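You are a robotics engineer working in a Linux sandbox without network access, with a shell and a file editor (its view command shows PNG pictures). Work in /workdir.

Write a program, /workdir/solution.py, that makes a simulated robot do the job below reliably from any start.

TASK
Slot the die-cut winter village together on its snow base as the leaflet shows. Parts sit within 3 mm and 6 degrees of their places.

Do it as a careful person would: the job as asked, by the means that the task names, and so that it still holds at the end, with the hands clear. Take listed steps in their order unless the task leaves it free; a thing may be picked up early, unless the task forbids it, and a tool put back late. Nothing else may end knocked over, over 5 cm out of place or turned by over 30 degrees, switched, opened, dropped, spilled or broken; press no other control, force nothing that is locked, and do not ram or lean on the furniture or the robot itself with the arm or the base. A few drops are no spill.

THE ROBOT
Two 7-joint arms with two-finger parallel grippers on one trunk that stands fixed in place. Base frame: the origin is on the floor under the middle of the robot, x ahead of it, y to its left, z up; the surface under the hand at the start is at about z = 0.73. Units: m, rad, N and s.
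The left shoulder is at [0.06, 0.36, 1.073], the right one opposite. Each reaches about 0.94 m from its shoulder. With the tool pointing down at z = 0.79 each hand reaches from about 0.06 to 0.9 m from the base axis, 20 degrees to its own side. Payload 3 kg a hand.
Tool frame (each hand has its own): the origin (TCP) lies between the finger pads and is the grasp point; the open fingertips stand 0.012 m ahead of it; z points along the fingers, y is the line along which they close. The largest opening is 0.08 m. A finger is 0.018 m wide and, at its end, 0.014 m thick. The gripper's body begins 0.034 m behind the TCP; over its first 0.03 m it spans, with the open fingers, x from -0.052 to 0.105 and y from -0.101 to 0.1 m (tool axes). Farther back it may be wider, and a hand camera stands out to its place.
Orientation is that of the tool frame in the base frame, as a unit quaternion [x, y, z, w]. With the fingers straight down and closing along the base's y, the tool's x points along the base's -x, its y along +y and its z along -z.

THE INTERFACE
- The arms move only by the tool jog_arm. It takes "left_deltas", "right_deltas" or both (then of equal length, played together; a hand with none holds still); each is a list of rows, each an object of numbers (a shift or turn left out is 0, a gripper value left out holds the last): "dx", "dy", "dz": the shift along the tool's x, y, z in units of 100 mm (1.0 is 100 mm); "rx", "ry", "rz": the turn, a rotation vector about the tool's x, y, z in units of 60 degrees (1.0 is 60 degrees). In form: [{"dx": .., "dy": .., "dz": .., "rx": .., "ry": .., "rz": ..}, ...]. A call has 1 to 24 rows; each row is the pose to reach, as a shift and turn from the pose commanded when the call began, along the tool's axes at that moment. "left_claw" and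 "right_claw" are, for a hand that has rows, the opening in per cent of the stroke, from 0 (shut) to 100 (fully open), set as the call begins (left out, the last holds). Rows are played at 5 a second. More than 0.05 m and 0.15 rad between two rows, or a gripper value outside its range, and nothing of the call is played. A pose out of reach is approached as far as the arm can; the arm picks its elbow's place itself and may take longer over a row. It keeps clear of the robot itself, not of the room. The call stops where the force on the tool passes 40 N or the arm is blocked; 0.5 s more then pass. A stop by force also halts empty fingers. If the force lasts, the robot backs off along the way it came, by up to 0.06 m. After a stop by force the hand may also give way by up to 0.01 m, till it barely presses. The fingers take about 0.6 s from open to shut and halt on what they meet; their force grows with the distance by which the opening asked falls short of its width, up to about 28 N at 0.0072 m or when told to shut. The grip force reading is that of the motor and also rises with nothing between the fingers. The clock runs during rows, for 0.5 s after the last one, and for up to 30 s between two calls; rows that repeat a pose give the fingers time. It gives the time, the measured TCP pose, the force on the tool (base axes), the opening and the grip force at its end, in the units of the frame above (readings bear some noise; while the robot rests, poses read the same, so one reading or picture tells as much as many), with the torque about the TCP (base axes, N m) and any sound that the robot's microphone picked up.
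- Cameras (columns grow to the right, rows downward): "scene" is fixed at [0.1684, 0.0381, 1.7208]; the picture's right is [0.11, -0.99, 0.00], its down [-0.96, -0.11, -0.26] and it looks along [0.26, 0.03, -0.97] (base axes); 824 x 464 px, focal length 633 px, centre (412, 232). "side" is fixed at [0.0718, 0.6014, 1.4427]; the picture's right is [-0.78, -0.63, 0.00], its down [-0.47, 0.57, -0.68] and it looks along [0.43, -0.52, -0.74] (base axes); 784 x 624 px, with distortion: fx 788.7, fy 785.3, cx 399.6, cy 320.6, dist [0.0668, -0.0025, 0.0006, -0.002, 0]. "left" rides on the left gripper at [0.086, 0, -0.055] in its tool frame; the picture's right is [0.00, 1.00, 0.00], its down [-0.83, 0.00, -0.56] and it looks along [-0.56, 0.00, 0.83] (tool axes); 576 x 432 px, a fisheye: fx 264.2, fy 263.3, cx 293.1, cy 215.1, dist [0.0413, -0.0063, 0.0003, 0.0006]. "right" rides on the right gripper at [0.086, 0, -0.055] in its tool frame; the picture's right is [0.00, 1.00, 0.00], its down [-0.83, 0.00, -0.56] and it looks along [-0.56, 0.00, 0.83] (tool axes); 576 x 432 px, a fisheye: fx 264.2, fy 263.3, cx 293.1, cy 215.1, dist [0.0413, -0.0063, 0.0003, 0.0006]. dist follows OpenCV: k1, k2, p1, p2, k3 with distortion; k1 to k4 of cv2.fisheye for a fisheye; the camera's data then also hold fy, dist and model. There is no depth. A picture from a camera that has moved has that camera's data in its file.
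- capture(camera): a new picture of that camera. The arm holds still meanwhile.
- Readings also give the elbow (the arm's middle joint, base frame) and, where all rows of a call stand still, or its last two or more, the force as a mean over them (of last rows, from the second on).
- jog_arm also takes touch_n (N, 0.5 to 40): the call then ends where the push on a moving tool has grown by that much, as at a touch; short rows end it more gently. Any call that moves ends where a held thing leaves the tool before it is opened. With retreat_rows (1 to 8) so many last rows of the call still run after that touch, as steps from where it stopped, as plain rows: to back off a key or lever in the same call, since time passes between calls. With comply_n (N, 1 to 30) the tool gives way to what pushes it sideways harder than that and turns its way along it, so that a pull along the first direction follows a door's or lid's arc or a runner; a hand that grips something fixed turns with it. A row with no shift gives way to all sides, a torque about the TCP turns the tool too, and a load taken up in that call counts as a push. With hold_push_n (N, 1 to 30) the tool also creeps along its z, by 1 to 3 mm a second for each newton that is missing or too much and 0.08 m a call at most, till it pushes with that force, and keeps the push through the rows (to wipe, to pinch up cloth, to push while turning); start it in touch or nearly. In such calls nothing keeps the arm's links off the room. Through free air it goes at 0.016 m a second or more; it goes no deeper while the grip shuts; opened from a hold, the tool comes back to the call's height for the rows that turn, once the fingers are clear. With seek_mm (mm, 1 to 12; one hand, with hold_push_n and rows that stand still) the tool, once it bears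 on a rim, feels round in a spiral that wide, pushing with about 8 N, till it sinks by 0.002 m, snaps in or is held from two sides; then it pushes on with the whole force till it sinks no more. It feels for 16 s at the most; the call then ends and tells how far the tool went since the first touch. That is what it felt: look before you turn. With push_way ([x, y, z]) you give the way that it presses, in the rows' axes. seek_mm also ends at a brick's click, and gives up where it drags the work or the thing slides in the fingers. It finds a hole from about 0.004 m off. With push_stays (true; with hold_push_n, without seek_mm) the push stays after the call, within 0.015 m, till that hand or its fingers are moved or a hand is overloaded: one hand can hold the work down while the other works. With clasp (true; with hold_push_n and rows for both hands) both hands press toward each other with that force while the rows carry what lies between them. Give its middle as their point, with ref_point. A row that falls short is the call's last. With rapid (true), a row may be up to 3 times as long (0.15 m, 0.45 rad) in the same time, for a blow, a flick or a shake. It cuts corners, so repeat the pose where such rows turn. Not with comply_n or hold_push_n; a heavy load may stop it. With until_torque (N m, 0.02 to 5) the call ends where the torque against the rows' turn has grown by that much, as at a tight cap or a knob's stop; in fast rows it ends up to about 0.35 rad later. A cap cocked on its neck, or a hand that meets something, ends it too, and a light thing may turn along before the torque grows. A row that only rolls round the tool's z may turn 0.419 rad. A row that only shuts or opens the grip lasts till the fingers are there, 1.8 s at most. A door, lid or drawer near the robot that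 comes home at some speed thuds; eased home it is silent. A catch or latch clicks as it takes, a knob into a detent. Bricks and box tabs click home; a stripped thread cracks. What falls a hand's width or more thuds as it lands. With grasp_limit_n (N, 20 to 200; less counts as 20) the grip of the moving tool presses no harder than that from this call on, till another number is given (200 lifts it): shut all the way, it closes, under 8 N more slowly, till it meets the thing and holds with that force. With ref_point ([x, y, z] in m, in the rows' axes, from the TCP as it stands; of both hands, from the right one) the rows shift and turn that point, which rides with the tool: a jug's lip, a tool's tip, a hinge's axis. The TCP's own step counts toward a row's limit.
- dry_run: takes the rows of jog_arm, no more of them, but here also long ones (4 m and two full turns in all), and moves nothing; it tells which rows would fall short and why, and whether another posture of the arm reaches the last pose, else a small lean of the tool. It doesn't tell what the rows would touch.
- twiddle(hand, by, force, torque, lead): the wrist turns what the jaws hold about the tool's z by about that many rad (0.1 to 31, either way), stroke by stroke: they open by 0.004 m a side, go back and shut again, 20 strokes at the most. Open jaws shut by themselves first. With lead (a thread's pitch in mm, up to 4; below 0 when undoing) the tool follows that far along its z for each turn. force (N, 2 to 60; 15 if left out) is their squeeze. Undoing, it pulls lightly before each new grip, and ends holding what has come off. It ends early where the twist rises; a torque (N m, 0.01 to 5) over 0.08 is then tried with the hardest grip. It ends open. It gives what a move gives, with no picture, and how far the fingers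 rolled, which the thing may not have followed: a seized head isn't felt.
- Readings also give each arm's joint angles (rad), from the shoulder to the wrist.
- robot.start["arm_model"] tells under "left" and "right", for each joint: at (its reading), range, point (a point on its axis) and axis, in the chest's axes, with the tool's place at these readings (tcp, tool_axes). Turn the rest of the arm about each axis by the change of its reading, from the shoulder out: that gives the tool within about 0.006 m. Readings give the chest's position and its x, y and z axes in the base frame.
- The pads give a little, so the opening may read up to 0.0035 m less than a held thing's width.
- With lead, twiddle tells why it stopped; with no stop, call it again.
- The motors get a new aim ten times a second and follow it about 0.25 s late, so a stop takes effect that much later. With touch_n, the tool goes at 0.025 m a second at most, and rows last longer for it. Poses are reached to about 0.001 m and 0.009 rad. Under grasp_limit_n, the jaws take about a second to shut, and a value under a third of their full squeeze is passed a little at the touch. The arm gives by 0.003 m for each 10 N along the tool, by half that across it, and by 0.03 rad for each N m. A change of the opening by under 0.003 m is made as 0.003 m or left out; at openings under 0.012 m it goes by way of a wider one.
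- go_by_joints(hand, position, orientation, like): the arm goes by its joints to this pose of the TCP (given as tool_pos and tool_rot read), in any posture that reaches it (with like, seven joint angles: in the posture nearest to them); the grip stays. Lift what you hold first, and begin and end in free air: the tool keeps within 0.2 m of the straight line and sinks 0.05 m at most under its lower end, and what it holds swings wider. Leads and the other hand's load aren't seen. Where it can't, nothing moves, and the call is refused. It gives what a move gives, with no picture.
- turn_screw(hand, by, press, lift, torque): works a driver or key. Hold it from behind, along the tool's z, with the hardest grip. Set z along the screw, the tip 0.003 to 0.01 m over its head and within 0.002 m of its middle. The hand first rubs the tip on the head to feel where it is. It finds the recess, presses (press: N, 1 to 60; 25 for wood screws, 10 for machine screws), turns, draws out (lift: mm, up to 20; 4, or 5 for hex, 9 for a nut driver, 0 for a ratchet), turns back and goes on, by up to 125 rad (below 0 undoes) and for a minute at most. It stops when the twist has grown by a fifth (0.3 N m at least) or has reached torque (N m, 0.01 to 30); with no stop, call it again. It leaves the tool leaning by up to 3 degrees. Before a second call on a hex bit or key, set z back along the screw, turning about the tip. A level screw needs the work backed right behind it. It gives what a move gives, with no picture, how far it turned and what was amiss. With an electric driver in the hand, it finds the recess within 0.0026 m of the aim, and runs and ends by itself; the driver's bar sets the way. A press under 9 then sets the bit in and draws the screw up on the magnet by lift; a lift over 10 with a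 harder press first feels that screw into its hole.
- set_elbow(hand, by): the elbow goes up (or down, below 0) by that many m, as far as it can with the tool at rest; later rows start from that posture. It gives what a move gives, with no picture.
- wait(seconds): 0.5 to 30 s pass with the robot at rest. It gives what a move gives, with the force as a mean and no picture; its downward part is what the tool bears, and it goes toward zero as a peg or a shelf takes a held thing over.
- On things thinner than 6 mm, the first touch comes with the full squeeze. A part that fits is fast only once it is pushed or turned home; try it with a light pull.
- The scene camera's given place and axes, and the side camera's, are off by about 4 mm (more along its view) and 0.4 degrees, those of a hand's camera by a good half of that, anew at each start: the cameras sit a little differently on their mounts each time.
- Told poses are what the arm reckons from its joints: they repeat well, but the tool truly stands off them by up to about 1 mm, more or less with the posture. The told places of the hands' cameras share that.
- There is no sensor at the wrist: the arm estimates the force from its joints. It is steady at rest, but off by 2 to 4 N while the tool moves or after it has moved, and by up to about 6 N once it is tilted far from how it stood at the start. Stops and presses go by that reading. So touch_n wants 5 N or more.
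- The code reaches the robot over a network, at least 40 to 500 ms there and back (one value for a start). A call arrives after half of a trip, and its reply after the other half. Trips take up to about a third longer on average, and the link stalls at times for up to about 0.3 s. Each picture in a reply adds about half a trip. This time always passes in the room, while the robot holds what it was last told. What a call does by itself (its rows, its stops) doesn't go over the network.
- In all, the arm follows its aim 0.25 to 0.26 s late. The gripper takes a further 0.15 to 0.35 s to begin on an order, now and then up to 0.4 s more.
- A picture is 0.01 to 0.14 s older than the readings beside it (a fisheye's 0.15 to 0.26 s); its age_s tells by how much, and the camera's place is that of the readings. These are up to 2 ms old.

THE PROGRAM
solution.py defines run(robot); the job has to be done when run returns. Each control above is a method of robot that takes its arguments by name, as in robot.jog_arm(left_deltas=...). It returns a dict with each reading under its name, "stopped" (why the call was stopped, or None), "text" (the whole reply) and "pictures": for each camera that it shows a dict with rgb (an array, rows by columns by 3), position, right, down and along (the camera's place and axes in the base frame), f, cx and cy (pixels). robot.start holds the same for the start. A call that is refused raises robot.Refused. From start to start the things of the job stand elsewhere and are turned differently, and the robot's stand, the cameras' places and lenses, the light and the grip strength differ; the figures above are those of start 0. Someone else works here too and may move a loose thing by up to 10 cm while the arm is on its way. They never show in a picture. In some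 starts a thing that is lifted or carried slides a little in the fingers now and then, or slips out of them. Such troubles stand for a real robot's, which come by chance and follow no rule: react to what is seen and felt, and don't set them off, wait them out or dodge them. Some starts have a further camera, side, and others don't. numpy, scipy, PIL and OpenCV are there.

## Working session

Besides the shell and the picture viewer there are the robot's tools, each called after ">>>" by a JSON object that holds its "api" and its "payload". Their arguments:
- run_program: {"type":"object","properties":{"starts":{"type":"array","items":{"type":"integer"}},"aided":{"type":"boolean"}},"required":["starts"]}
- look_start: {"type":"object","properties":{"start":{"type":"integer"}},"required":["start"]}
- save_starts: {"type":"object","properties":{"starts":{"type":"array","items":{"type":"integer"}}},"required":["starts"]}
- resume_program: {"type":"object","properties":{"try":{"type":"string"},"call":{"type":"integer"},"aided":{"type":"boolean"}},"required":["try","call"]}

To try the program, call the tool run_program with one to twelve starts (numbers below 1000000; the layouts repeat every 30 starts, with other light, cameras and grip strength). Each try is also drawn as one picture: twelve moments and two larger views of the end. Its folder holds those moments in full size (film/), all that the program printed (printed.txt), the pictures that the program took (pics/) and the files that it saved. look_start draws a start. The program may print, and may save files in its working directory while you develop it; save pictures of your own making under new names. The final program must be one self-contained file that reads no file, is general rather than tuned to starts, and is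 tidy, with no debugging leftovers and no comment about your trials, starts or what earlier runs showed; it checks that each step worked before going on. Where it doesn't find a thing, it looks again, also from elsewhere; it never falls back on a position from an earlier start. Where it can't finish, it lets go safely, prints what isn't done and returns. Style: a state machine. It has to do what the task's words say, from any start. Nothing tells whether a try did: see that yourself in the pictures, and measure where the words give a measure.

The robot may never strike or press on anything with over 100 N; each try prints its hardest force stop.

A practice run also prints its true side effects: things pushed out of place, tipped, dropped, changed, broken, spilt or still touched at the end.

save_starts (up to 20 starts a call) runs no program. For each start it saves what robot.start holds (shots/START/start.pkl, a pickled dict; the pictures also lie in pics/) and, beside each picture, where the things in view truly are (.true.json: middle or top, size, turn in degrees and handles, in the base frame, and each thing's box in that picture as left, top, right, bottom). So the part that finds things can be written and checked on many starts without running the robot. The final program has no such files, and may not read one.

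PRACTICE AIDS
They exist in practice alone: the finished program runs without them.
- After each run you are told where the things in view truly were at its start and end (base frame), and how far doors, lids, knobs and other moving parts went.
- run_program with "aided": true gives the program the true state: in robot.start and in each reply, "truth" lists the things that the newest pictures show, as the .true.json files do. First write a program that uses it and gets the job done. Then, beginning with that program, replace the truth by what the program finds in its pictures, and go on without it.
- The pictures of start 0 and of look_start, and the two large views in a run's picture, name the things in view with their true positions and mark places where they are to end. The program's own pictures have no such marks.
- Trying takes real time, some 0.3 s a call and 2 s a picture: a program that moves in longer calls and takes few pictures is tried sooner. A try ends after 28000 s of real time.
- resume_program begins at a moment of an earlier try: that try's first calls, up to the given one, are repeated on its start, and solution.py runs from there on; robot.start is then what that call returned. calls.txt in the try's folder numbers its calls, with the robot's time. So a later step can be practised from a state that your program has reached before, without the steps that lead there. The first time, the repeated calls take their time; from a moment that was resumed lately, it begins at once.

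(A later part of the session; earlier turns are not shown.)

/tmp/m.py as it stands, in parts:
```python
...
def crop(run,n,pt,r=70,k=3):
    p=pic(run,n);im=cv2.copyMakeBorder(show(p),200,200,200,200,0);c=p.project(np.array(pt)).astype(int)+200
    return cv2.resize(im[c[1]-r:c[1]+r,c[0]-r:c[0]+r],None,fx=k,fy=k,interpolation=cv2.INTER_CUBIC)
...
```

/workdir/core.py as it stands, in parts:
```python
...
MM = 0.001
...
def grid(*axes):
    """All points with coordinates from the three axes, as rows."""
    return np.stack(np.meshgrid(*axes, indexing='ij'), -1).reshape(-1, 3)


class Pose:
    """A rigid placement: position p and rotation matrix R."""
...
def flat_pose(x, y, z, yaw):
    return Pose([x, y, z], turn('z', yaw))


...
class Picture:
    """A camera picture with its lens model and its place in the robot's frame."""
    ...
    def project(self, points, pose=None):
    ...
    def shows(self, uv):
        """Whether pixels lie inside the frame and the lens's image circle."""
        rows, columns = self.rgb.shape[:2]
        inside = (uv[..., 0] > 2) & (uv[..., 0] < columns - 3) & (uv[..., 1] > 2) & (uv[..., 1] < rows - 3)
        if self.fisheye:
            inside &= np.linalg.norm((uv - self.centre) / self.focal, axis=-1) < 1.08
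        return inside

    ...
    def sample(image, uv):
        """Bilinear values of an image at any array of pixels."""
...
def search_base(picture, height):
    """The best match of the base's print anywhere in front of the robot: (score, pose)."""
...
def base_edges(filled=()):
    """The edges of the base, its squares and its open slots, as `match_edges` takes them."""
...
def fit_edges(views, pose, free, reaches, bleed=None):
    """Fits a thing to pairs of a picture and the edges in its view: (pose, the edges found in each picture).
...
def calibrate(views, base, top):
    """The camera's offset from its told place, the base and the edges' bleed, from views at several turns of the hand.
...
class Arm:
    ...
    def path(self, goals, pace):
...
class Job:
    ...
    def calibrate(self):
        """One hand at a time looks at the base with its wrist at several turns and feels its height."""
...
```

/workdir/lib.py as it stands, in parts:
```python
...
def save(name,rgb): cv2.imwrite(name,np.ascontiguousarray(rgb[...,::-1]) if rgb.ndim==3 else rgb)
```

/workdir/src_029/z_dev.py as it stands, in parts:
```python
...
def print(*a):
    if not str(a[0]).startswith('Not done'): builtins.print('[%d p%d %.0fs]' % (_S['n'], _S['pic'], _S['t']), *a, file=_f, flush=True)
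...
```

```bash
cd /workdir && sed -n 1,118p src/d_base.py; sed -n 1,94p src/f_roofs.py
```

```text
# ---------------------------------------------------------------- finding the base

def search_base(picture, height):
    """The best match of the base's print anywhere in front of the robot: (score, pose)."""
    step = 2 * MM
    drawing = np.full((75, 150, 3), MAT, np.float32)
    drawing[5:70, 5:145] = SNOW
    for (x, y), colour in zip(COTTAGES.values(), (RED, BLUE)):
        i, j = round(37.5 + x / 2), round(75 + y / 2)
        drawing[i - 9:i + 9, j - 9:j + 9] = colour
    template = cv2.GaussianBlur(opponent(drawing), (0, 0), 1)
    xs, ys = np.arange(-0.36, 0.36, step), np.arange(-0.5, 0.5, step)
    best = (-1.0, None)
    for yaw in range(-20, 21, 4):
        origin = flat_pose(0.55, 0, height, yaw)
        view, seen = picture.plan_view(origin, xs, ys)
        if seen.sum() < template.size / 3:
            continue
        view[~seen] = view[seen].mean(0)
        view += np.random.default_rng(0).normal(0, 0.01, view.shape).astype(np.float32)
        _, score, _, (j, i) = cv2.minMaxLoc(cv2.matchTemplate(view, template, cv2.TM_CCOEFF_NORMED))
        if score > best[0]:
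            best = (score, origin @ Pose([xs[i] + 37 * step, ys[j] + 74.5 * step, 0]))
    return best


def base_edges(filled=()):
    """The edges of the base, its squares and its open slots, as `match_edges` takes them."""
    boxes = [(p.x + at, p.y, tab + 0.4, SLOT, 1, 2) if p.crosswise else (p.x, p.y + at, SLOT, tab + 0.4, 1, 2)
             for p in PLACES if p not in filled for at, tab in p.kind.tabs]
    boxes += [(x, y, SQUARE, SQUARE, 1, 2) for x, y in COTTAGES.values()]
    boxes += [(0, 0, *BASE_SIZE, -1, 24)]
    edges = []
    for x, y, depth, width, sign, corner in boxes:
        for normal, reach, length in (((1, 0), depth, width), ((-1, 0), depth, width),
                                      ((0, 1), width, depth), ((0, -1), width, depth)):
            normal = np.array([*normal, 0.0])
            edges += edge([x, y, 0] + normal * reach / 2, np.cross(UP, normal) * length / 2, normal * sign, corner)
    return np.array(edges)


def edge(middle, half, white, corner, pitch=2.2):
    """Samples of a straight edge short of its corners: each a point, the edge's way and the way to its white side."""
    length = np.linalg.norm(half)
    reach = max(length - corner, 0)
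    return [np.array([middle + half / length * along, half / length, unit(white)]) * MM
            for along in np.linspace(-reach, reach, int(2 * reach / pitch) + 1)]


@dataclass
class EdgeMatch:
    """Samples of edges with the pixels at which a picture shows them."""
    edges: np.ndarray
    pixels: np.ndarray
    normals: np.ndarray

    def errors(self, picture, pose, camera=None):
        return ((picture.project(pose(self.edges[:, 0]), camera) - self.pixels) * self.normals).sum(1)


def match_edges(picture, pose, edges, reach):
    """Finds the strongest rise in whiteness within `reach` pixels of each sample of an edge."""
    points, ways, whites = edges.transpose(1, 0, 2)
    uv = picture.project(pose(points))
    along = picture.project(pose(points + ways)) - uv
    across = np.stack([along[:, 1], -along[:, 0]], 1) / (np.linalg.norm(along, axis=1, keepdims=True) + 1e-9)
    per_mm = ((picture.project(pose(points + whites)) - uv) * across).sum(1)
    across *= np.sign(per_mm)[:, None]
    steps = np.arange(-reach - 2, reach + 2.01, 0.25)
    white = picture.rgb.min(2)
    profile = picture.sample(white, uv[:, None] + across[:, None] * steps[:, None])
    rise = gaussian_filter1d(profile, 2.5, axis=1, order=1) * 4
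    k = rise[:, 8:-8].argmax(1) + 8
    before, peak, after = (rise[np.arange(len(k)), k + d] for d in (-1, 0, 1))
    offset = steps[k] + 0.125 * (before - after) / np.minimum(before - 2 * peak + after, -1e-6)
    good = ((peak > 0.06 * profile.max(1) + 1) & (peak >= before) & (peak >= after)
            & (np.abs(per_mm) > 0.4) & picture.shows(uv))
    return EdgeMatch(edges[good], (uv + across * offset[:, None])[good], across[good])


def fit_edges(views, pose, free, reaches, bleed=None):
    """Fits a thing to pairs of a picture and the edges in its view: (pose, the edges found in each picture).

    `bleed` is how many pixels an edge appears off toward its white side; it is fitted too where it isn't given.
    """
    for reach in reaches:
        matches = [match_edges(picture, pose, edges, reach) for picture, edges in views]

        def errors(x):
            moved = pose.changed(free, x[1:], 100)
            offset = x[0] if bleed is None else bleed
            return [match.errors(picture, moved) + offset for (picture, _), match in zip(views, matches)]

        fit = least_squares(lambda x: np.concatenate([*errors(x), x[:1], x[1:] * 0.02]), np.zeros(len(free) + 1),
                            loss='cauchy', f_scale=reach / 6)
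        inliers = [np.abs(error) < 0.7 for error in errors(fit.x)]
        pose = pose.changed(free, fit.x[1:], 100)
    return pose, [EdgeMatch(m.edges[keep], m.pixels[keep], m.normals[keep]) for m, keep in zip(matches, inliers)]


def calibrate(views, base, top):
    """The camera's offset from its told place, the base and the edges' bleed, from views at several turns of the hand.

    Turning the hand shows all but the camera's height, which follows from the base's felt height `top`.
    """
    def unpack(x):
        return Pose(x[3:6] * MM, rotation(x[:3] * MM)), base @ Pose(x[9:12] * MM, rotation(x[6:9] * MM))

    def errors(x):
        mount, pose = unpack(x)
        misfit = [match.errors(picture, pose, picture.told @ mount) + x[12] for picture, match in views]
        return np.concatenate(misfit + [x[:6] * 0.02, [(pose.p[2] - top) / MM * 3] * 10])

    start = least_squares(errors, np.zeros(13))
    fit = least_squares(errors, start.x, loss='cauchy', f_scale=0.4)
    return (*unpack(fit.x), fit.x[12])


def roof_scores(picture, pose):
    """How a roof at `pose` compares with a picture: the match of its outline and of its chimney, and its tint."""
    def corners(half_x, half_y, *heights):
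        return [(x, y, z) for x in (-half_x, half_x) for y in (-half_y, half_y) for z in heights]

    panels = [[(x, y, z) for x, z in ((span, 1), (0, RIDGE)) for y in (-ROOF.half, ROOF.half)]
              for span in (-ROOF_SPAN, ROOF_SPAN)]
    chimney = corners(BOARD / 2 - 0.2, CHIMNEY - 0.2, RIDGE, ROOF.height)
    shapes = [picture.project(pose(np.array(shape) * MM)) for shape in (*panels, chimney)]
    low = np.maximum(np.floor(np.concatenate(shapes).min(0)) - 6, 0).astype(int)
    high = np.minimum(np.ceil(np.concatenate(shapes).max(0)) + 6, picture.rgb.shape[1::-1]).astype(int)
    if (high - low).min() < 16 or not picture.shows(shapes[2]).all():
        return 0.0, 0.0, 1.0

    def cover(*outlines, fine=4):
        mask = np.zeros(((high - low) * fine)[::-1], np.uint8)
        for outline in outlines:
            pixels = np.round(((outline - low + 0.5) * fine - 0.5) * 16).astype(np.int32)
            cv2.fillConvexPoly(mask, cv2.convexHull(pixels), 255, shift=4)
        return cv2.resize(mask, tuple(map(int, high - low)), interpolation=cv2.INTER_AREA) / np.float32(255)

    def blurred(image, width):
        return cv2.GaussianBlur(image, (0, 0), width)

    roof, brick = cover(*shapes), cover(shapes[2])
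    drawing = MAT + roof[..., None] * np.subtract(WHITE, MAT) + brick[..., None] * np.subtract(BRICK, WHITE)
    drawn = blurred(opponent(blurred(drawing, 0.9)), 1.2)
    seen = picture.smooth[low[1]:high[1], low[0]:high[0]]
    shown = picture.shows(np.stack(np.meshgrid(np.arange(low[0], high[0]), np.arange(low[1], high[1])), -1))
    around, inside = np.minimum(blurred(roof, 2.5) * 8, 1), blurred(roof, 1) ** 4
    beside = np.minimum(blurred(brick, 4) * 30, 1) * inside
    supports = (np.stack([around, 6 * inside, 3 * inside], -1), beside[..., None] * (0.1, 6, 2))
    outline, hue = (float((standardised(drawn, weights) * standardised(seen, weights)).sum())
                    for weights in (support * shown[..., None] for support in supports))
    tint = math.sqrt((inside * ((seen - drawn)[..., 1:] ** 2).sum(2)).sum() / (inside.sum() + 1e-9))
    return outline, hue, tint


def roof_edges(picture, pose, panels):
    """The chimney's outline as a picture shows it and, if wanted, the rim of the roof's panels."""
    middle = CHIMNEY_MIDDLE / MM
    halves = np.diag([BOARD / 2, CHIMNEY, (ROOF.height - RIDGE) / 2])
    eye = pose.inverse()(picture.pose.p) / MM - middle
    edges = []
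    for k, one, other in itertools.product(range(3), (-1, 1), (-1, 1)):
        a, b = halves[k - 1] * one, halves[k - 2] * other
        if ((eye - a) @ a > 0) != ((eye - b) @ b > 0):
            edges += edge(middle + a + b, halves[k], unit(a) + unit(b), 1, pitch=0.8)
    for x in (-ROOF_SPAN, ROOF_SPAN) if panels else ():
        eave, slope, ridge = np.array([x, 0, 1]), np.array([-x, 0, RIDGE - 1]), np.array([0, ROOF.half, 0])
        edges += edge(eave, ridge, slope, 2)
        for end in (ridge, -ridge):
            edges += edge(eave + slope / 2 + end, slope / 2, -end, 2)
    return np.array(edges)


def fit_roof(pictures, pose, seated=False):
    """Aligns a roof with pictures: (score, pose). On the white base only its chimney stands out."""
    for reaches in ((6, 4), (3, 2)):
        views = [(picture, roof_edges(picture, pose, not seated)) for picture in pictures]
        pose, _ = fit_edges(views, pose, LEVEL if seated else ANY, reaches)
    outline, hue, tint = roof_scores(pictures[-1], pose)
    return (hue if seated else (outline + hue) / 2) - tint, pose


def search_roofs(picture, base, near=None):
    """Roofs that stand on the mat or tilt over its edge, found by their chimneys: a list of (score, kind, pose)."""
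    step = 1.5 * MM
    level = base.raised(CHIMNEY_MIDDLE[2] - MAT_DROP * MM)
    xs, ys = np.arange(-0.42, 0.11, step), np.arange(-0.55, 0.55, step)
    view, seen = picture.plan_view(level, xs, ys)
    view = cv2.GaussianBlur(view, (0, 0), 1.5) - cv2.GaussianBlur(view, (0, 0), 6)
    reddish = np.minimum(view[..., 1] * 1.5, -view[..., 0]) * seen
    peaks = np.argwhere((reddish > 0.06) & (reddish == maximum_filter(reddish, 15)))
    spots = [level([xs[i], ys[j], 0]) for i, j in sorted(peaks, key=lambda peak: -reddish[tuple(peak)])]
    spots = [spot for spot in spots if not on_base(base.inverse()(spot))
             and (near is None or np.linalg.norm((spot - near)[:2]) < 0.04)]
    tilts = [(np.eye(3), 0), (turn('y', -14), 7), (turn('x', -14), 7), (turn('x', 14), 7)]
    found = []
    for spot in spots[:20]:
        ray = (spot - picture.pose.p) / (picture.pose.p[2] - spot[2])
        guesses = []
        for tilt, sunk in tilts:
            poses = [Pose(spot + ray * sunk * MM, base.R @ tilt @ turn('z', yaw)) @ Pose(-CHIMNEY_MIDDLE)
                     for yaw in range(0, 180, 15)]
            guesses.append(max(((sum(roof_scores(picture, pose)[:2]), pose) for pose in poses), key=first))
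            if guesses[0][0] < 0.7:
                break
        fits = [fit_roof([picture], pose) for score, pose in sorted(guesses, key=first)[-2:] if score > 0.9]
        fits = [(score, ROOF, pose) for score, pose in fits if -0.035 < pose.p[2] - base.p[2] < 0.003]
        found += sorted(fits, key=first)[-1:]
    return found
```

```bash
cd /workdir && cat > roofcheck3.py <<'E'
import sys, glob, json, numpy as np, cv2
import core as c
from core import grid, Picture, Pose, MM
def load(p,mount=Pose()):
    d=json.load(open(p[:-3]+'json')); d['rgb']=cv2.imread(p)[...,::-1]; return Picture(d,mount)
TOP=.7575
for r in sorted(glob.glob(sys.argv[1])):
    s=int(r.split('start')[1])
    allp=sorted(glob.glob(r+'/pics/*.png')); hand='right' if 'right' in allp[-1] else 'left'; far=1 if hand=='right' else -1
    own=[p for p in allp if hand in p and not p.split('/')[-1].startswith('000')]
    views=[]
    for p in own[:5]:
        pic=load(p); _,g=c.search_base(pic,TOP); e=c.base_edges(); e=e[pic.shows(pic.project(g(e[:,0])))]
        base,(m,)=c.fit_edges([(pic,e)],g,c.ANY,(8,4,2,2)); views.append((pic,m))
    mount,base,bleed=c.calibrate(views,c.flat_pose(*base.p,base.yaw),TOP); base=c.flat_pose(*base.p,base.yaw)
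    pic=load(own[-1],mount)
    xs=.004+np.arange(-.024,.024,.0001)
    def rgb(ys,zs): return pic.sample(pic.rgb,pic.project(base(grid(xs,ys,zs)))).reshape(len(xs),-1,3)
    wall=np.log(rgb([far*.024],np.arange(.011,.018,.0005))+25)
    prof=(wall[...,1]-wall[...,2] if far>0 else wall[...,0]-wall[...,2]).mean(1)
    on=np.flatnonzero(prof[60:-60]>(prof[60:-60].max()+prof[220:260].min())/2)+60; w,ww=(xs[on[0]]+xs[on[-1]])/2,xs[on[-1]]-xs[on[0]]
    def brick(v):
        v=np.log(v+25); v=v[...,0]-v[...,1]; rows=np.argsort(v[160:320].mean(0))[-6:]; prof=v[:,rows].mean(1)
        on=np.flatnonzero(prof>(prof.max()+np.median(prof[:60]))/2); return xs[on[0]],xs[on[-1]]
    a0,a1=brick(rgb([far*.0465],np.arange(.060,.069,.0005)))
    b0,b1=brick(rgb(-far*.048+np.arange(-.003,.003,.0002),[.0715]))
    print(f'{s}: control (panes, {ww*1e3:.0f} wide) {1e3*(w-.004):+.1f};  far roof {1e3*((a0+a1)/2-w):+.1f};  near roof {1e3*(b1-.008-w):+.1f}',flush=True)
E
OMP_NUM_THREADS=1 python roofcheck3.py 'runs/03[0-2]_start*'
```

```text
60: control (panes, 28 wide) -0.1;  far roof -0.8;  near roof -0.7
61: control (panes, 28 wide) +0.5;  far roof -0.2;  near roof +0.2
62: control (panes, 27 wide) -1.0;  far roof -0.4;  near roof +1.3
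63: control (panes, 30 wide) +0.3;  far roof +0.3;  near roof -0.5
64: control (panes, 28 wide) -0.1;  far roof -1.7;  near roof +0.8
65: control (panes, 28 wide) +0.1;  far roof -0.1;  near roof +0.2
67: control (panes, 28 wide) +0.5;  far roof -2.0;  near roof +0.3
70: control (panes, 27 wide) +0.0;  far roof -1.1;  near roof +0.4
76: control (panes, 27 wide) +0.7;  far roof -0.7;  near roof +0.1
79: control (panes, 28 wide) +0.0;  far roof -1.4;  near roof -0.9
83: control (panes, 28 wide) +0.7;  far roof -0.2;  near roof -0.5
89: control (panes, 28 wide) -0.7;  far roof +0.2;  near roof +1.1
66: control (panes, 28 wide) +0.3;  far roof +0.1;  near roof -1.8
71: control (panes, 28 wide) +0.7;  far roof -1.3;  near roof -0.5
77: control (panes, 27 wide) -0.4;  far roof -1.1;  near roof +0.6
78: control (panes, 27 wide) +0.2;  far roof +0.2;  near roof +0.9
81: control (panes, 27 wide) +0.1;  far roof -0.6;  near roof +0.1
87: control (panes, 27 wide) +0.4;  far roof -0.5;  near roof +0.9
```

>>> {"api": "run_program", "payload": {"starts": [68,72,82,84,85,88]}}

```text
start 68: the program ran to its end; ended at 781 s after 439 calls; force stops 0; side effects: none; picture: runs/033_start68/film.png
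truly, at the start (base frame, m): night sky backdrop middle [0.61, 0.317, 0.798], turned -90.0 degrees; red cottage side middle [0.4, 0.36, 0.768], turned -90.0 degrees; red cottage gable middle [0.47, 0.274, 0.78], turned -90.0 degrees; red cottage side middle [0.4, -0.272, 0.768], turned -90.0 degrees; red cottage gable middle [0.61, -0.25, 0.78], turned -90.0 degrees; blue cottage side middle [0.4, 0.274, 0.768], turned -90.0 degrees; blue cottage gable middle [0.54, 0.36, 0.78], turned -90.0 degrees; blue cottage side middle [0.4, -0.142, 0.768], turned -90.0 degrees; blue cottage gable middle [0.47, -0.164, 0.78], turned -90.0 degrees; green forked fir half middle [0.47, 0.36, 0.78], turned -90.0 degrees; teal starred fir half middle [0.54, 0.274, 0.786], turned -90.0 degrees; green forked fir half middle [0.54, -0.164, 0.78], turned -90.0 degrees; teal starred fir half middle [0.61, -0.164, 0.786], turned -90.0 degrees; green forked fir half middle [0.47, -0.25, 0.78], turned -90.0 degrees; teal starred fir half middle [0.54, -0.25, 0.786], turned -90.0 degrees; board snowman middle [0.4, -0.207, 0.776], turned -90.0 degrees
truly, at the end (base frame, m): night sky backdrop middle [0.588, 0.055, 0.8], turned -90.0 degrees; red cottage side middle [0.539, 0.126, 0.77], turned 0.0 degrees; red cottage gable middle [0.562, 0.103, 0.782], turned -90.0 degrees; red cottage side middle [0.54, 0.081, 0.77], turned -180.0 degrees; red cottage gable middle [0.517, 0.103, 0.782], turned -90.0 degrees; blue cottage side middle [0.54, 0.03, 0.77], turned 0.0 degrees; blue cottage gable middle [0.517, 0.007, 0.782], turned -90.0 degrees; blue cottage side middle [0.54, -0.015, 0.77], turned 180.0 degrees; blue cottage gable middle [0.562, 0.007, 0.782], turned -90.0 degrees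; green forked fir half middle [0.562, 0.168, 0.782], turned -90.0 degrees; teal starred fir half middle [0.562, 0.168, 0.797], turned 0.0 degrees; green forked fir half middle [0.561, -0.057, 0.782], turned -90.0 degrees; teal starred fir half middle [0.561, -0.057, 0.797], turned -180.0 degrees; green forked fir half middle [0.501, 0.163, 0.782], turned -90.0 degrees; teal starred fir half middle [0.501, 0.163, 0.797], turned 180.0 degrees; board snowman middle [0.497, -0.051, 0.778], turned -90.0 degrees

start 72: the program ran to its end; ended at 944 s after 485 calls; force stops 0; side effects: none; picture: runs/033_start72/film.png
truly, at the start (base frame, m): night sky backdrop middle [0.56, 0.317, 0.798], turned -90.0 degrees; red cottage side middle [0.35, 0.36, 0.768], turned -90.0 degrees; red cottage gable middle [0.42, 0.274, 0.78], turned -90.0 degrees; red cottage side middle [0.35, -0.272, 0.768], turned -90.0 degrees; red cottage gable middle [0.56, -0.25, 0.78], turned -90.0 degrees; blue cottage side middle [0.35, 0.274, 0.768], turned -90.0 degrees; blue cottage gable middle [0.49, 0.36, 0.78], turned -90.0 degrees; blue cottage side middle [0.35, -0.142, 0.768], turned -90.0 degrees; blue cottage gable middle [0.42, -0.164, 0.78], turned -90.0 degrees; green forked fir half middle [0.42, 0.36, 0.78], turned -90.0 degrees; teal starred fir half middle [0.49, 0.274, 0.786], turned -90.0 degrees; green forked fir half middle [0.49, -0.164, 0.78], turned -90.0 degrees; teal starred fir half middle [0.56, -0.164, 0.786], turned -90.0 degrees; green forked fir half middle [0.42, -0.25, 0.78], turned -90.0 degrees; teal starred fir half middle [0.49, -0.25, 0.786], turned -90.0 degrees; board snowman middle [0.35, -0.207, 0.776], turned -90.0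 degrees
truly, at the end (base frame, m): night sky backdrop middle [0.538, 0.055, 0.8], turned -90.0 degrees; red cottage side middle [0.489, 0.126, 0.77], turned 0.0 degrees; red cottage gable middle [0.511, 0.103, 0.782], turned -90.0 degrees; red cottage side middle [0.489, 0.081, 0.77], turned 0.0 degrees; red cottage gable middle [0.466, 0.103, 0.782], turned -90.0 degrees; blue cottage side middle [0.489, 0.03, 0.77], turned 0.0 degrees; blue cottage gable middle [0.466, 0.007, 0.782], turned -90.0 degrees; blue cottage side middle [0.489, -0.015, 0.77], turned -180.0 degrees; blue cottage gable middle [0.511, 0.007, 0.782], turned -89.0 degrees; green forked fir half middle [0.511, 0.167, 0.782], turned -90.0 degrees; teal starred fir half middle [0.511, 0.167, 0.797], turned 0.0 degrees; green forked fir half middle [0.51, -0.057, 0.782], turned -90.0 degrees; teal starred fir half middle [0.51, -0.058, 0.797], turned 180.0 degrees; green forked fir half middle [0.451, 0.163, 0.782], turned -90.0 degrees; teal starred fir half middle [0.451, 0.163, 0.797], turned -180.0 degrees; board snowman middle [0.447, -0.051, 0.778], turned -90.0 degrees
CARRY: stopped in row 4 (right hand): the held thing left the tool; the commanded pose is now the measured one

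start 82: the program ran to its end; ended at 869 s after 438 calls; force stops 0; side effects: none; picture: runs/033_start82/film.png
truly, at the start (base frame, m): night sky backdrop middle [0.66, 0.267, 0.798], turned -90.0 degrees; red cottage side middle [0.45, 0.31, 0.768], turned -90.0 degrees; red cottage gable middle [0.52, 0.224, 0.78], turned -90.0 degrees; red cottage side middle [0.45, -0.322, 0.768], turned -90.0 degrees; red cottage gable middle [0.66, -0.3, 0.78], turned -90.0 degrees; blue cottage side middle [0.45, 0.224, 0.768], turned -90.0 degrees; blue cottage gable middle [0.59, 0.31, 0.78], turned -90.0 degrees; blue cottage side middle [0.45, -0.192, 0.768], turned -90.0 degrees; blue cottage gable middle [0.52, -0.214, 0.78], turned -90.0 degrees; green forked fir half middle [0.52, 0.31, 0.78], turned -90.0 degrees; teal starred fir half middle [0.59, 0.224, 0.786], turned -90.0 degrees; green forked fir half middle [0.59, -0.214, 0.78], turned -90.0 degrees; teal starred fir half middle [0.66, -0.214, 0.786], turned -90.0 degrees; green forked fir half middle [0.52, -0.3, 0.78], turned -90.0 degrees; teal starred fir half middle [0.59, -0.3, 0.786], turned -90.0 degrees; board snowman middle [0.45, -0.257, 0.776], turned -90.0 degrees
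truly, at the end (base frame, m): night sky backdrop middle [0.638, 0.005, 0.8], turned -90.0 degrees; red cottage side middle [0.589, 0.076, 0.77], turned 0.0 degrees; red cottage gable middle [0.611, 0.053, 0.782], turned -90.0 degrees; red cottage side middle [0.589, 0.031, 0.77], turned 180.0 degrees; red cottage gable middle [0.566, 0.053, 0.782], turned -90.0 degrees; blue cottage side middle [0.588, -0.02, 0.77], turned 0.0 degrees; blue cottage gable middle [0.566, -0.043, 0.782], turned -90.0 degrees; blue cottage side middle [0.588, -0.065, 0.77], turned 180.0 degrees; blue cottage gable middle [0.611, -0.043, 0.782], turned -90.0 degrees; green forked fir half middle [0.611, 0.117, 0.782], turned -90.0 degrees; teal starred fir half middle [0.611, 0.117, 0.797], turned 0.0 degrees; green forked fir half middle [0.611, -0.107, 0.782], turned -90.0 degrees; teal starred fir half middle [0.611, -0.107, 0.797], turned 180.0 degrees; green forked fir half middle [0.551, 0.113, 0.782], turned -90.0 degrees; teal starred fir half middle [0.551, 0.113, 0.797], turned 180.0 degrees; board snowman middle [0.547, -0.101, 0.778], turned -91.0 degrees

start 84: the program ran to its end; ended at 785 s after 435 calls; force stops 0; side effects: none; picture: runs/033_start84/film.png
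truly, at the start (base frame, m): night sky backdrop middle [0.61, 0.217, 0.798], turned -90.0 degrees; red cottage side middle [0.4, 0.26, 0.768], turned -90.0 degrees; red cottage gable middle [0.47, 0.174, 0.78], turned -90.0 degrees; red cottage side middle [0.4, -0.372, 0.768], turned -90.0 degrees; red cottage gable middle [0.61, -0.35, 0.78], turned -90.0 degrees; blue cottage side middle [0.4, 0.174, 0.768], turned -90.0 degrees; blue cottage gable middle [0.54, 0.26, 0.78], turned -90.0 degrees; blue cottage side middle [0.4, -0.242, 0.768], turned -90.0 degrees; blue cottage gable middle [0.47, -0.264, 0.78], turned -90.0 degrees; green forked fir half middle [0.47, 0.26, 0.78], turned -90.0 degrees; teal starred fir half middle [0.54, 0.174, 0.786], turned -90.0 degrees; green forked fir half middle [0.54, -0.264, 0.78], turned -90.0 degrees; teal starred fir half middle [0.61, -0.264, 0.786], turned -90.0 degrees; green forked fir half middle [0.47, -0.35, 0.78], turned -90.0 degrees; teal starred fir half middle [0.54, -0.35, 0.786], turned -90.0 degrees; board snowman middle [0.4, -0.307, 0.776], turned -90.0 degrees
truly, at the end (base frame, m): night sky backdrop middle [0.588, -0.045, 0.8], turned -90.0 degrees; red cottage side middle [0.539, 0.026, 0.77], turned 0.0 degrees; red cottage gable middle [0.562, 0.003, 0.782], turned -89.0 degrees; red cottage side middle [0.539, -0.019, 0.77], turned -180.0 degrees; red cottage gable middle [0.517, 0.003, 0.782], turned -90.0 degrees; blue cottage side middle [0.539, -0.07, 0.77], turned 0.0 degrees; blue cottage gable middle [0.517, -0.093, 0.782], turned -90.0 degrees; blue cottage side middle [0.539, -0.115, 0.77], turned -180.0 degrees; blue cottage gable middle [0.562, -0.093, 0.782], turned -90.0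 degrees; green forked fir half middle [0.561, 0.067, 0.782], turned -90.0 degrees; teal starred fir half middle [0.561, 0.067, 0.797], turned 0.0 degrees; green forked fir half middle [0.562, -0.157, 0.782], turned -90.0 degrees; teal starred fir half middle [0.561, -0.157, 0.797], turned 180.0 degrees; green forked fir half middle [0.501, 0.063, 0.782], turned -90.0 degrees; teal starred fir half middle [0.501, 0.063, 0.797], turned -180.0 degrees; board snowman middle [0.497, -0.151, 0.778], turned -90.0 degrees

start 85: the program ran to its end; ended at 773 s after 447 calls; force stops 0; side effects: none; picture: runs/033_start85/film.png
truly, at the start (base frame, m): night sky backdrop middle [0.56, 0.217, 0.798], turned -90.0 degrees; red cottage side middle [0.35, 0.26, 0.768], turned -90.0 degrees; red cottage gable middle [0.42, 0.174, 0.78], turned -90.0 degrees; red cottage side middle [0.35, -0.372, 0.768], turned -90.0 degrees; red cottage gable middle [0.56, -0.35, 0.78], turned -90.0 degrees; blue cottage side middle [0.35, 0.174, 0.768], turned -90.0 degrees; blue cottage gable middle [0.49, 0.26, 0.78], turned -90.0 degrees; blue cottage side middle [0.35, -0.242, 0.768], turned -90.0 degrees; blue cottage gable middle [0.42, -0.264, 0.78], turned -90.0 degrees; green forked fir half middle [0.42, 0.26, 0.78], turned -90.0 degrees; teal starred fir half middle [0.49, 0.174, 0.786], turned -90.0 degrees; green forked fir half middle [0.49, -0.264, 0.78], turned -90.0 degrees; teal starred fir half middle [0.56, -0.264, 0.786], turned -90.0 degrees; green forked fir half middle [0.42, -0.35, 0.78], turned -90.0 degrees; teal starred fir half middle [0.49, -0.35, 0.786], turned -90.0 degrees; board snowman middle [0.35, -0.307, 0.776], turned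 -90.0 degrees
truly, at the end (base frame, m): night sky backdrop middle [0.538, -0.045, 0.8], turned -90.0 degrees; red cottage side middle [0.489, 0.026, 0.77], turned 0.0 degrees; red cottage gable middle [0.511, 0.003, 0.782], turned -90.0 degrees; red cottage side middle [0.489, -0.019, 0.77], turned -180.0 degrees; red cottage gable middle [0.467, 0.003, 0.782], turned -90.0 degrees; blue cottage side middle [0.489, -0.07, 0.77], turned 0.0 degrees; blue cottage gable middle [0.466, -0.093, 0.782], turned -90.0 degrees; blue cottage side middle [0.489, -0.115, 0.77], turned -180.0 degrees; blue cottage gable middle [0.511, -0.093, 0.782], turned -90.0 degrees; green forked fir half middle [0.511, 0.067, 0.782], turned -90.0 degrees; teal starred fir half middle [0.511, 0.067, 0.797], turned 0.0 degrees; green forked fir half middle [0.511, -0.156, 0.782], turned -90.0 degrees; teal starred fir half middle [0.511, -0.156, 0.797], turned -180.0 degrees; green forked fir half middle [0.45, 0.063, 0.782], turned -90.0 degrees; teal starred fir half middle [0.45, 0.063, 0.797], turned -180.0 degrees; board snowman middle [0.447, -0.151, 0.778], turned -90.0 degrees

start 88: the program ran to its end; ended at 818 s after 441 calls; force stops 0; side effects: none; picture: runs/033_start88/film.png
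truly, at the start (base frame, m): night sky backdrop middle [0.66, 0.317, 0.798], turned -90.0 degrees; red cottage side middle [0.45, 0.36, 0.768], turned -90.0 degrees; red cottage gable middle [0.52, 0.274, 0.78], turned -90.0 degrees; red cottage side middle [0.45, -0.272, 0.768], turned -90.0 degrees; red cottage gable middle [0.66, -0.25, 0.78], turned -90.0 degrees; blue cottage side middle [0.45, 0.274, 0.768], turned -90.0 degrees; blue cottage gable middle [0.59, 0.36, 0.78], turned -90.0 degrees; blue cottage side middle [0.45, -0.142, 0.768], turned -90.0 degrees; blue cottage gable middle [0.52, -0.164, 0.78], turned -90.0 degrees; green forked fir half middle [0.52, 0.36, 0.78], turned -90.0 degrees; teal starred fir half middle [0.59, 0.274, 0.786], turned -90.0 degrees; green forked fir half middle [0.59, -0.164, 0.78], turned -90.0 degrees; teal starred fir half middle [0.66, -0.164, 0.786], turned -90.0 degrees; green forked fir half middle [0.52, -0.25, 0.78], turned -90.0 degrees; teal starred fir half middle [0.59, -0.25, 0.786], turned -90.0 degrees; board snowman middle [0.45, -0.207, 0.776], turned -90.0 degrees
truly, at the end (base frame, m): night sky backdrop middle [0.638, 0.055, 0.8], turned -90.0 degrees; red cottage side middle [0.589, 0.125, 0.77], turned 0.0 degrees; red cottage gable middle [0.612, 0.103, 0.782], turned -90.0 degrees; red cottage side middle [0.589, 0.08, 0.77], turned 180.0 degrees; red cottage gable middle [0.567, 0.103, 0.782], turned -90.0 degrees; blue cottage side middle [0.589, 0.029, 0.77], turned 0.0 degrees; blue cottage gable middle [0.566, 0.007, 0.782], turned -90.0 degrees; blue cottage side middle [0.589, -0.016, 0.77], turned 180.0 degrees; blue cottage gable middle [0.611, 0.007, 0.782], turned -90.0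 degrees; green forked fir half middle [0.611, 0.167, 0.782], turned -90.0 degrees; teal starred fir half middle [0.612, 0.167, 0.797], turned 0.0 degrees; green forked fir half middle [0.61, -0.057, 0.782], turned -90.0 degrees; teal starred fir half middle [0.61, -0.057, 0.797], turned -180.0 degrees; green forked fir half middle [0.551, 0.163, 0.782], turned -90.0 degrees; teal starred fir half middle [0.551, 0.163, 0.797], turned 179.0 degrees; board snowman middle [0.547, -0.051, 0.778], turned -90.0 degrees
```

```bash
cd /workdir && OMP_NUM_THREADS=1 python roofcheck3.py 'runs/033_start*'; cat runs/03[0-3]_start*/printed.txt | cut -c1-60 | sort | uniq -c; for d in runs/03[0-3]_start*; do cmp -s $d/solution.py solution.py || echo "differs: $d"; done; cmp core.py solution.py && echo "solution.py is the clean build"
python - <<'E'
import glob, os
from PIL import Image, ImageDraw
runs=sorted(glob.glob('runs/033_start*'))
W,H=384,288
im=Image.new('RGB',(W*4,H*3)); d=ImageDraw.Draw(im)
for i,r in enumerate(runs):
    ps=sorted(glob.glob(r+'/pics/*.png'))
    for j,p in enumerate((ps[-3],ps[-1])):
        x,y=((i%2)*2+j)*W,(i//2)*H
        im.paste(Image.open(p).convert('RGB').crop((96,36,480,324)),(x,y)); d.text((x+3,y+3),r[5:]+' '+os.path.basename(p),fill=(255,255,0))
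im.save('/tmp/end_g.png')
E
```

```text
68: control (panes, 28 wide) +0.3;  far roof -0.5;  near roof +0.3
72: control (panes, 27 wide) -0.3;  far roof +0.2;  near roof +0.3
82: control (panes, 28 wide) -0.3;  far roof -1.0;  near roof -1.5
84: control (panes, 28 wide) -0.2;  far roof +0.1;  near roof +0.2
85: control (panes, 28 wide) +0.1;  far roof -0.2;  near roof +0.9
88: control (panes, 28 wide) +0.1;  far roof -0.6;  near roof +0.8
      1 CARRY: stopped in row 12 (right hand): the held thing left t
      1 CARRY: stopped in row 13 (left hand): the held thing left th
      1 CARRY: stopped in row 4 (left hand): the held thing left the
      1 CARRY: stopped in row 4 (right hand): the held thing left th
      1 CARRY: stopped in row 6 (left hand): the held thing left the
      1 CARRY: stopped in row 7 (right hand): the held thing left th
      1 HAND_OVER: stopped (left hand): the held thing left the tool
      1 INSERT: stopped in row 4 (left hand): the held thing left th
      1 PICK_UP: stopped (right hand): the held thing left the tool;
solution.py is the clean build
```

View /tmp/end_g.png

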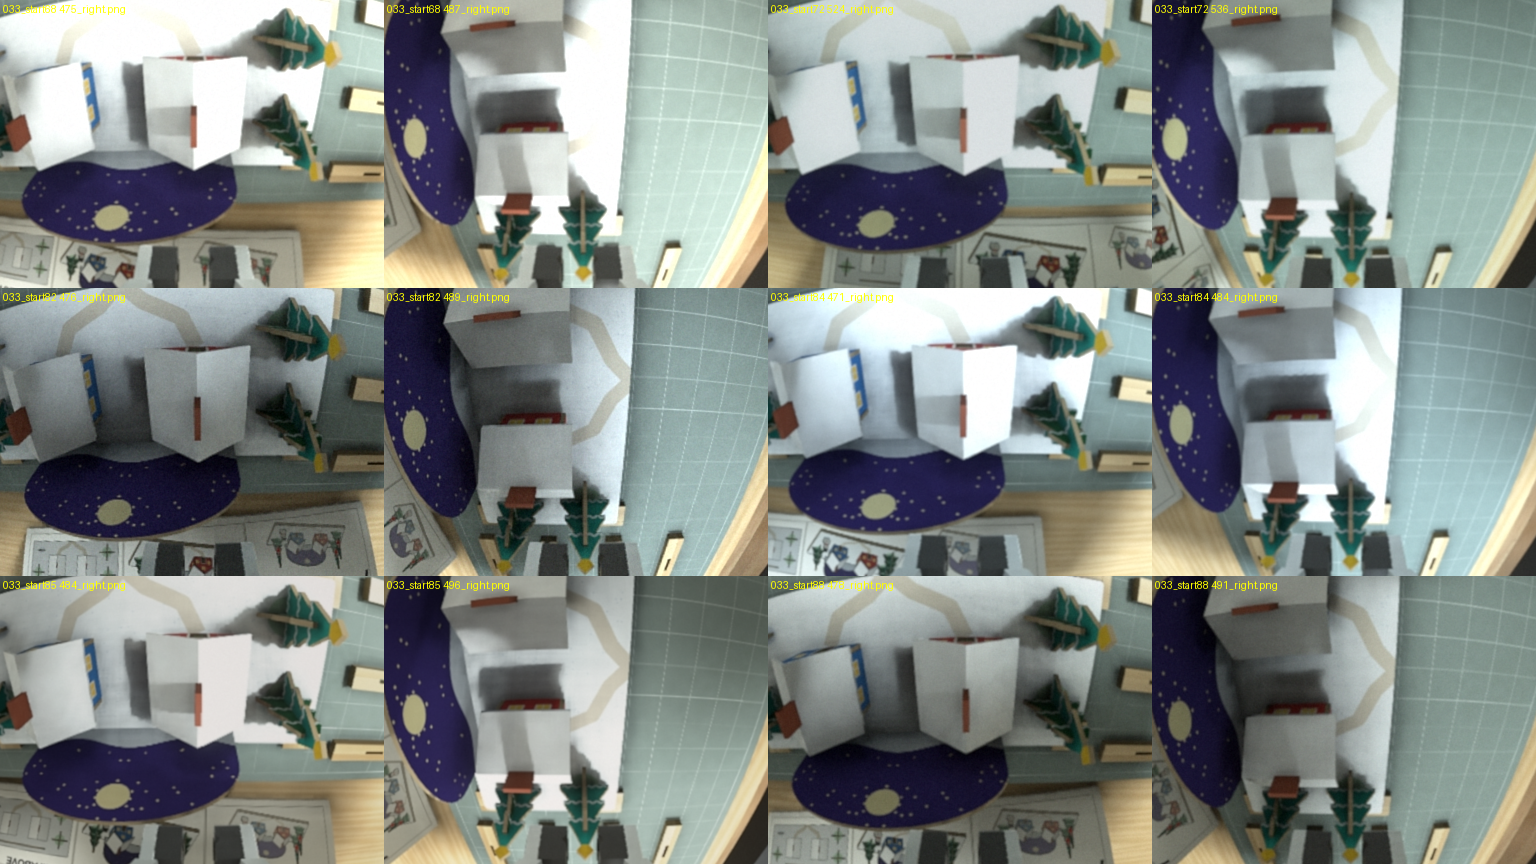

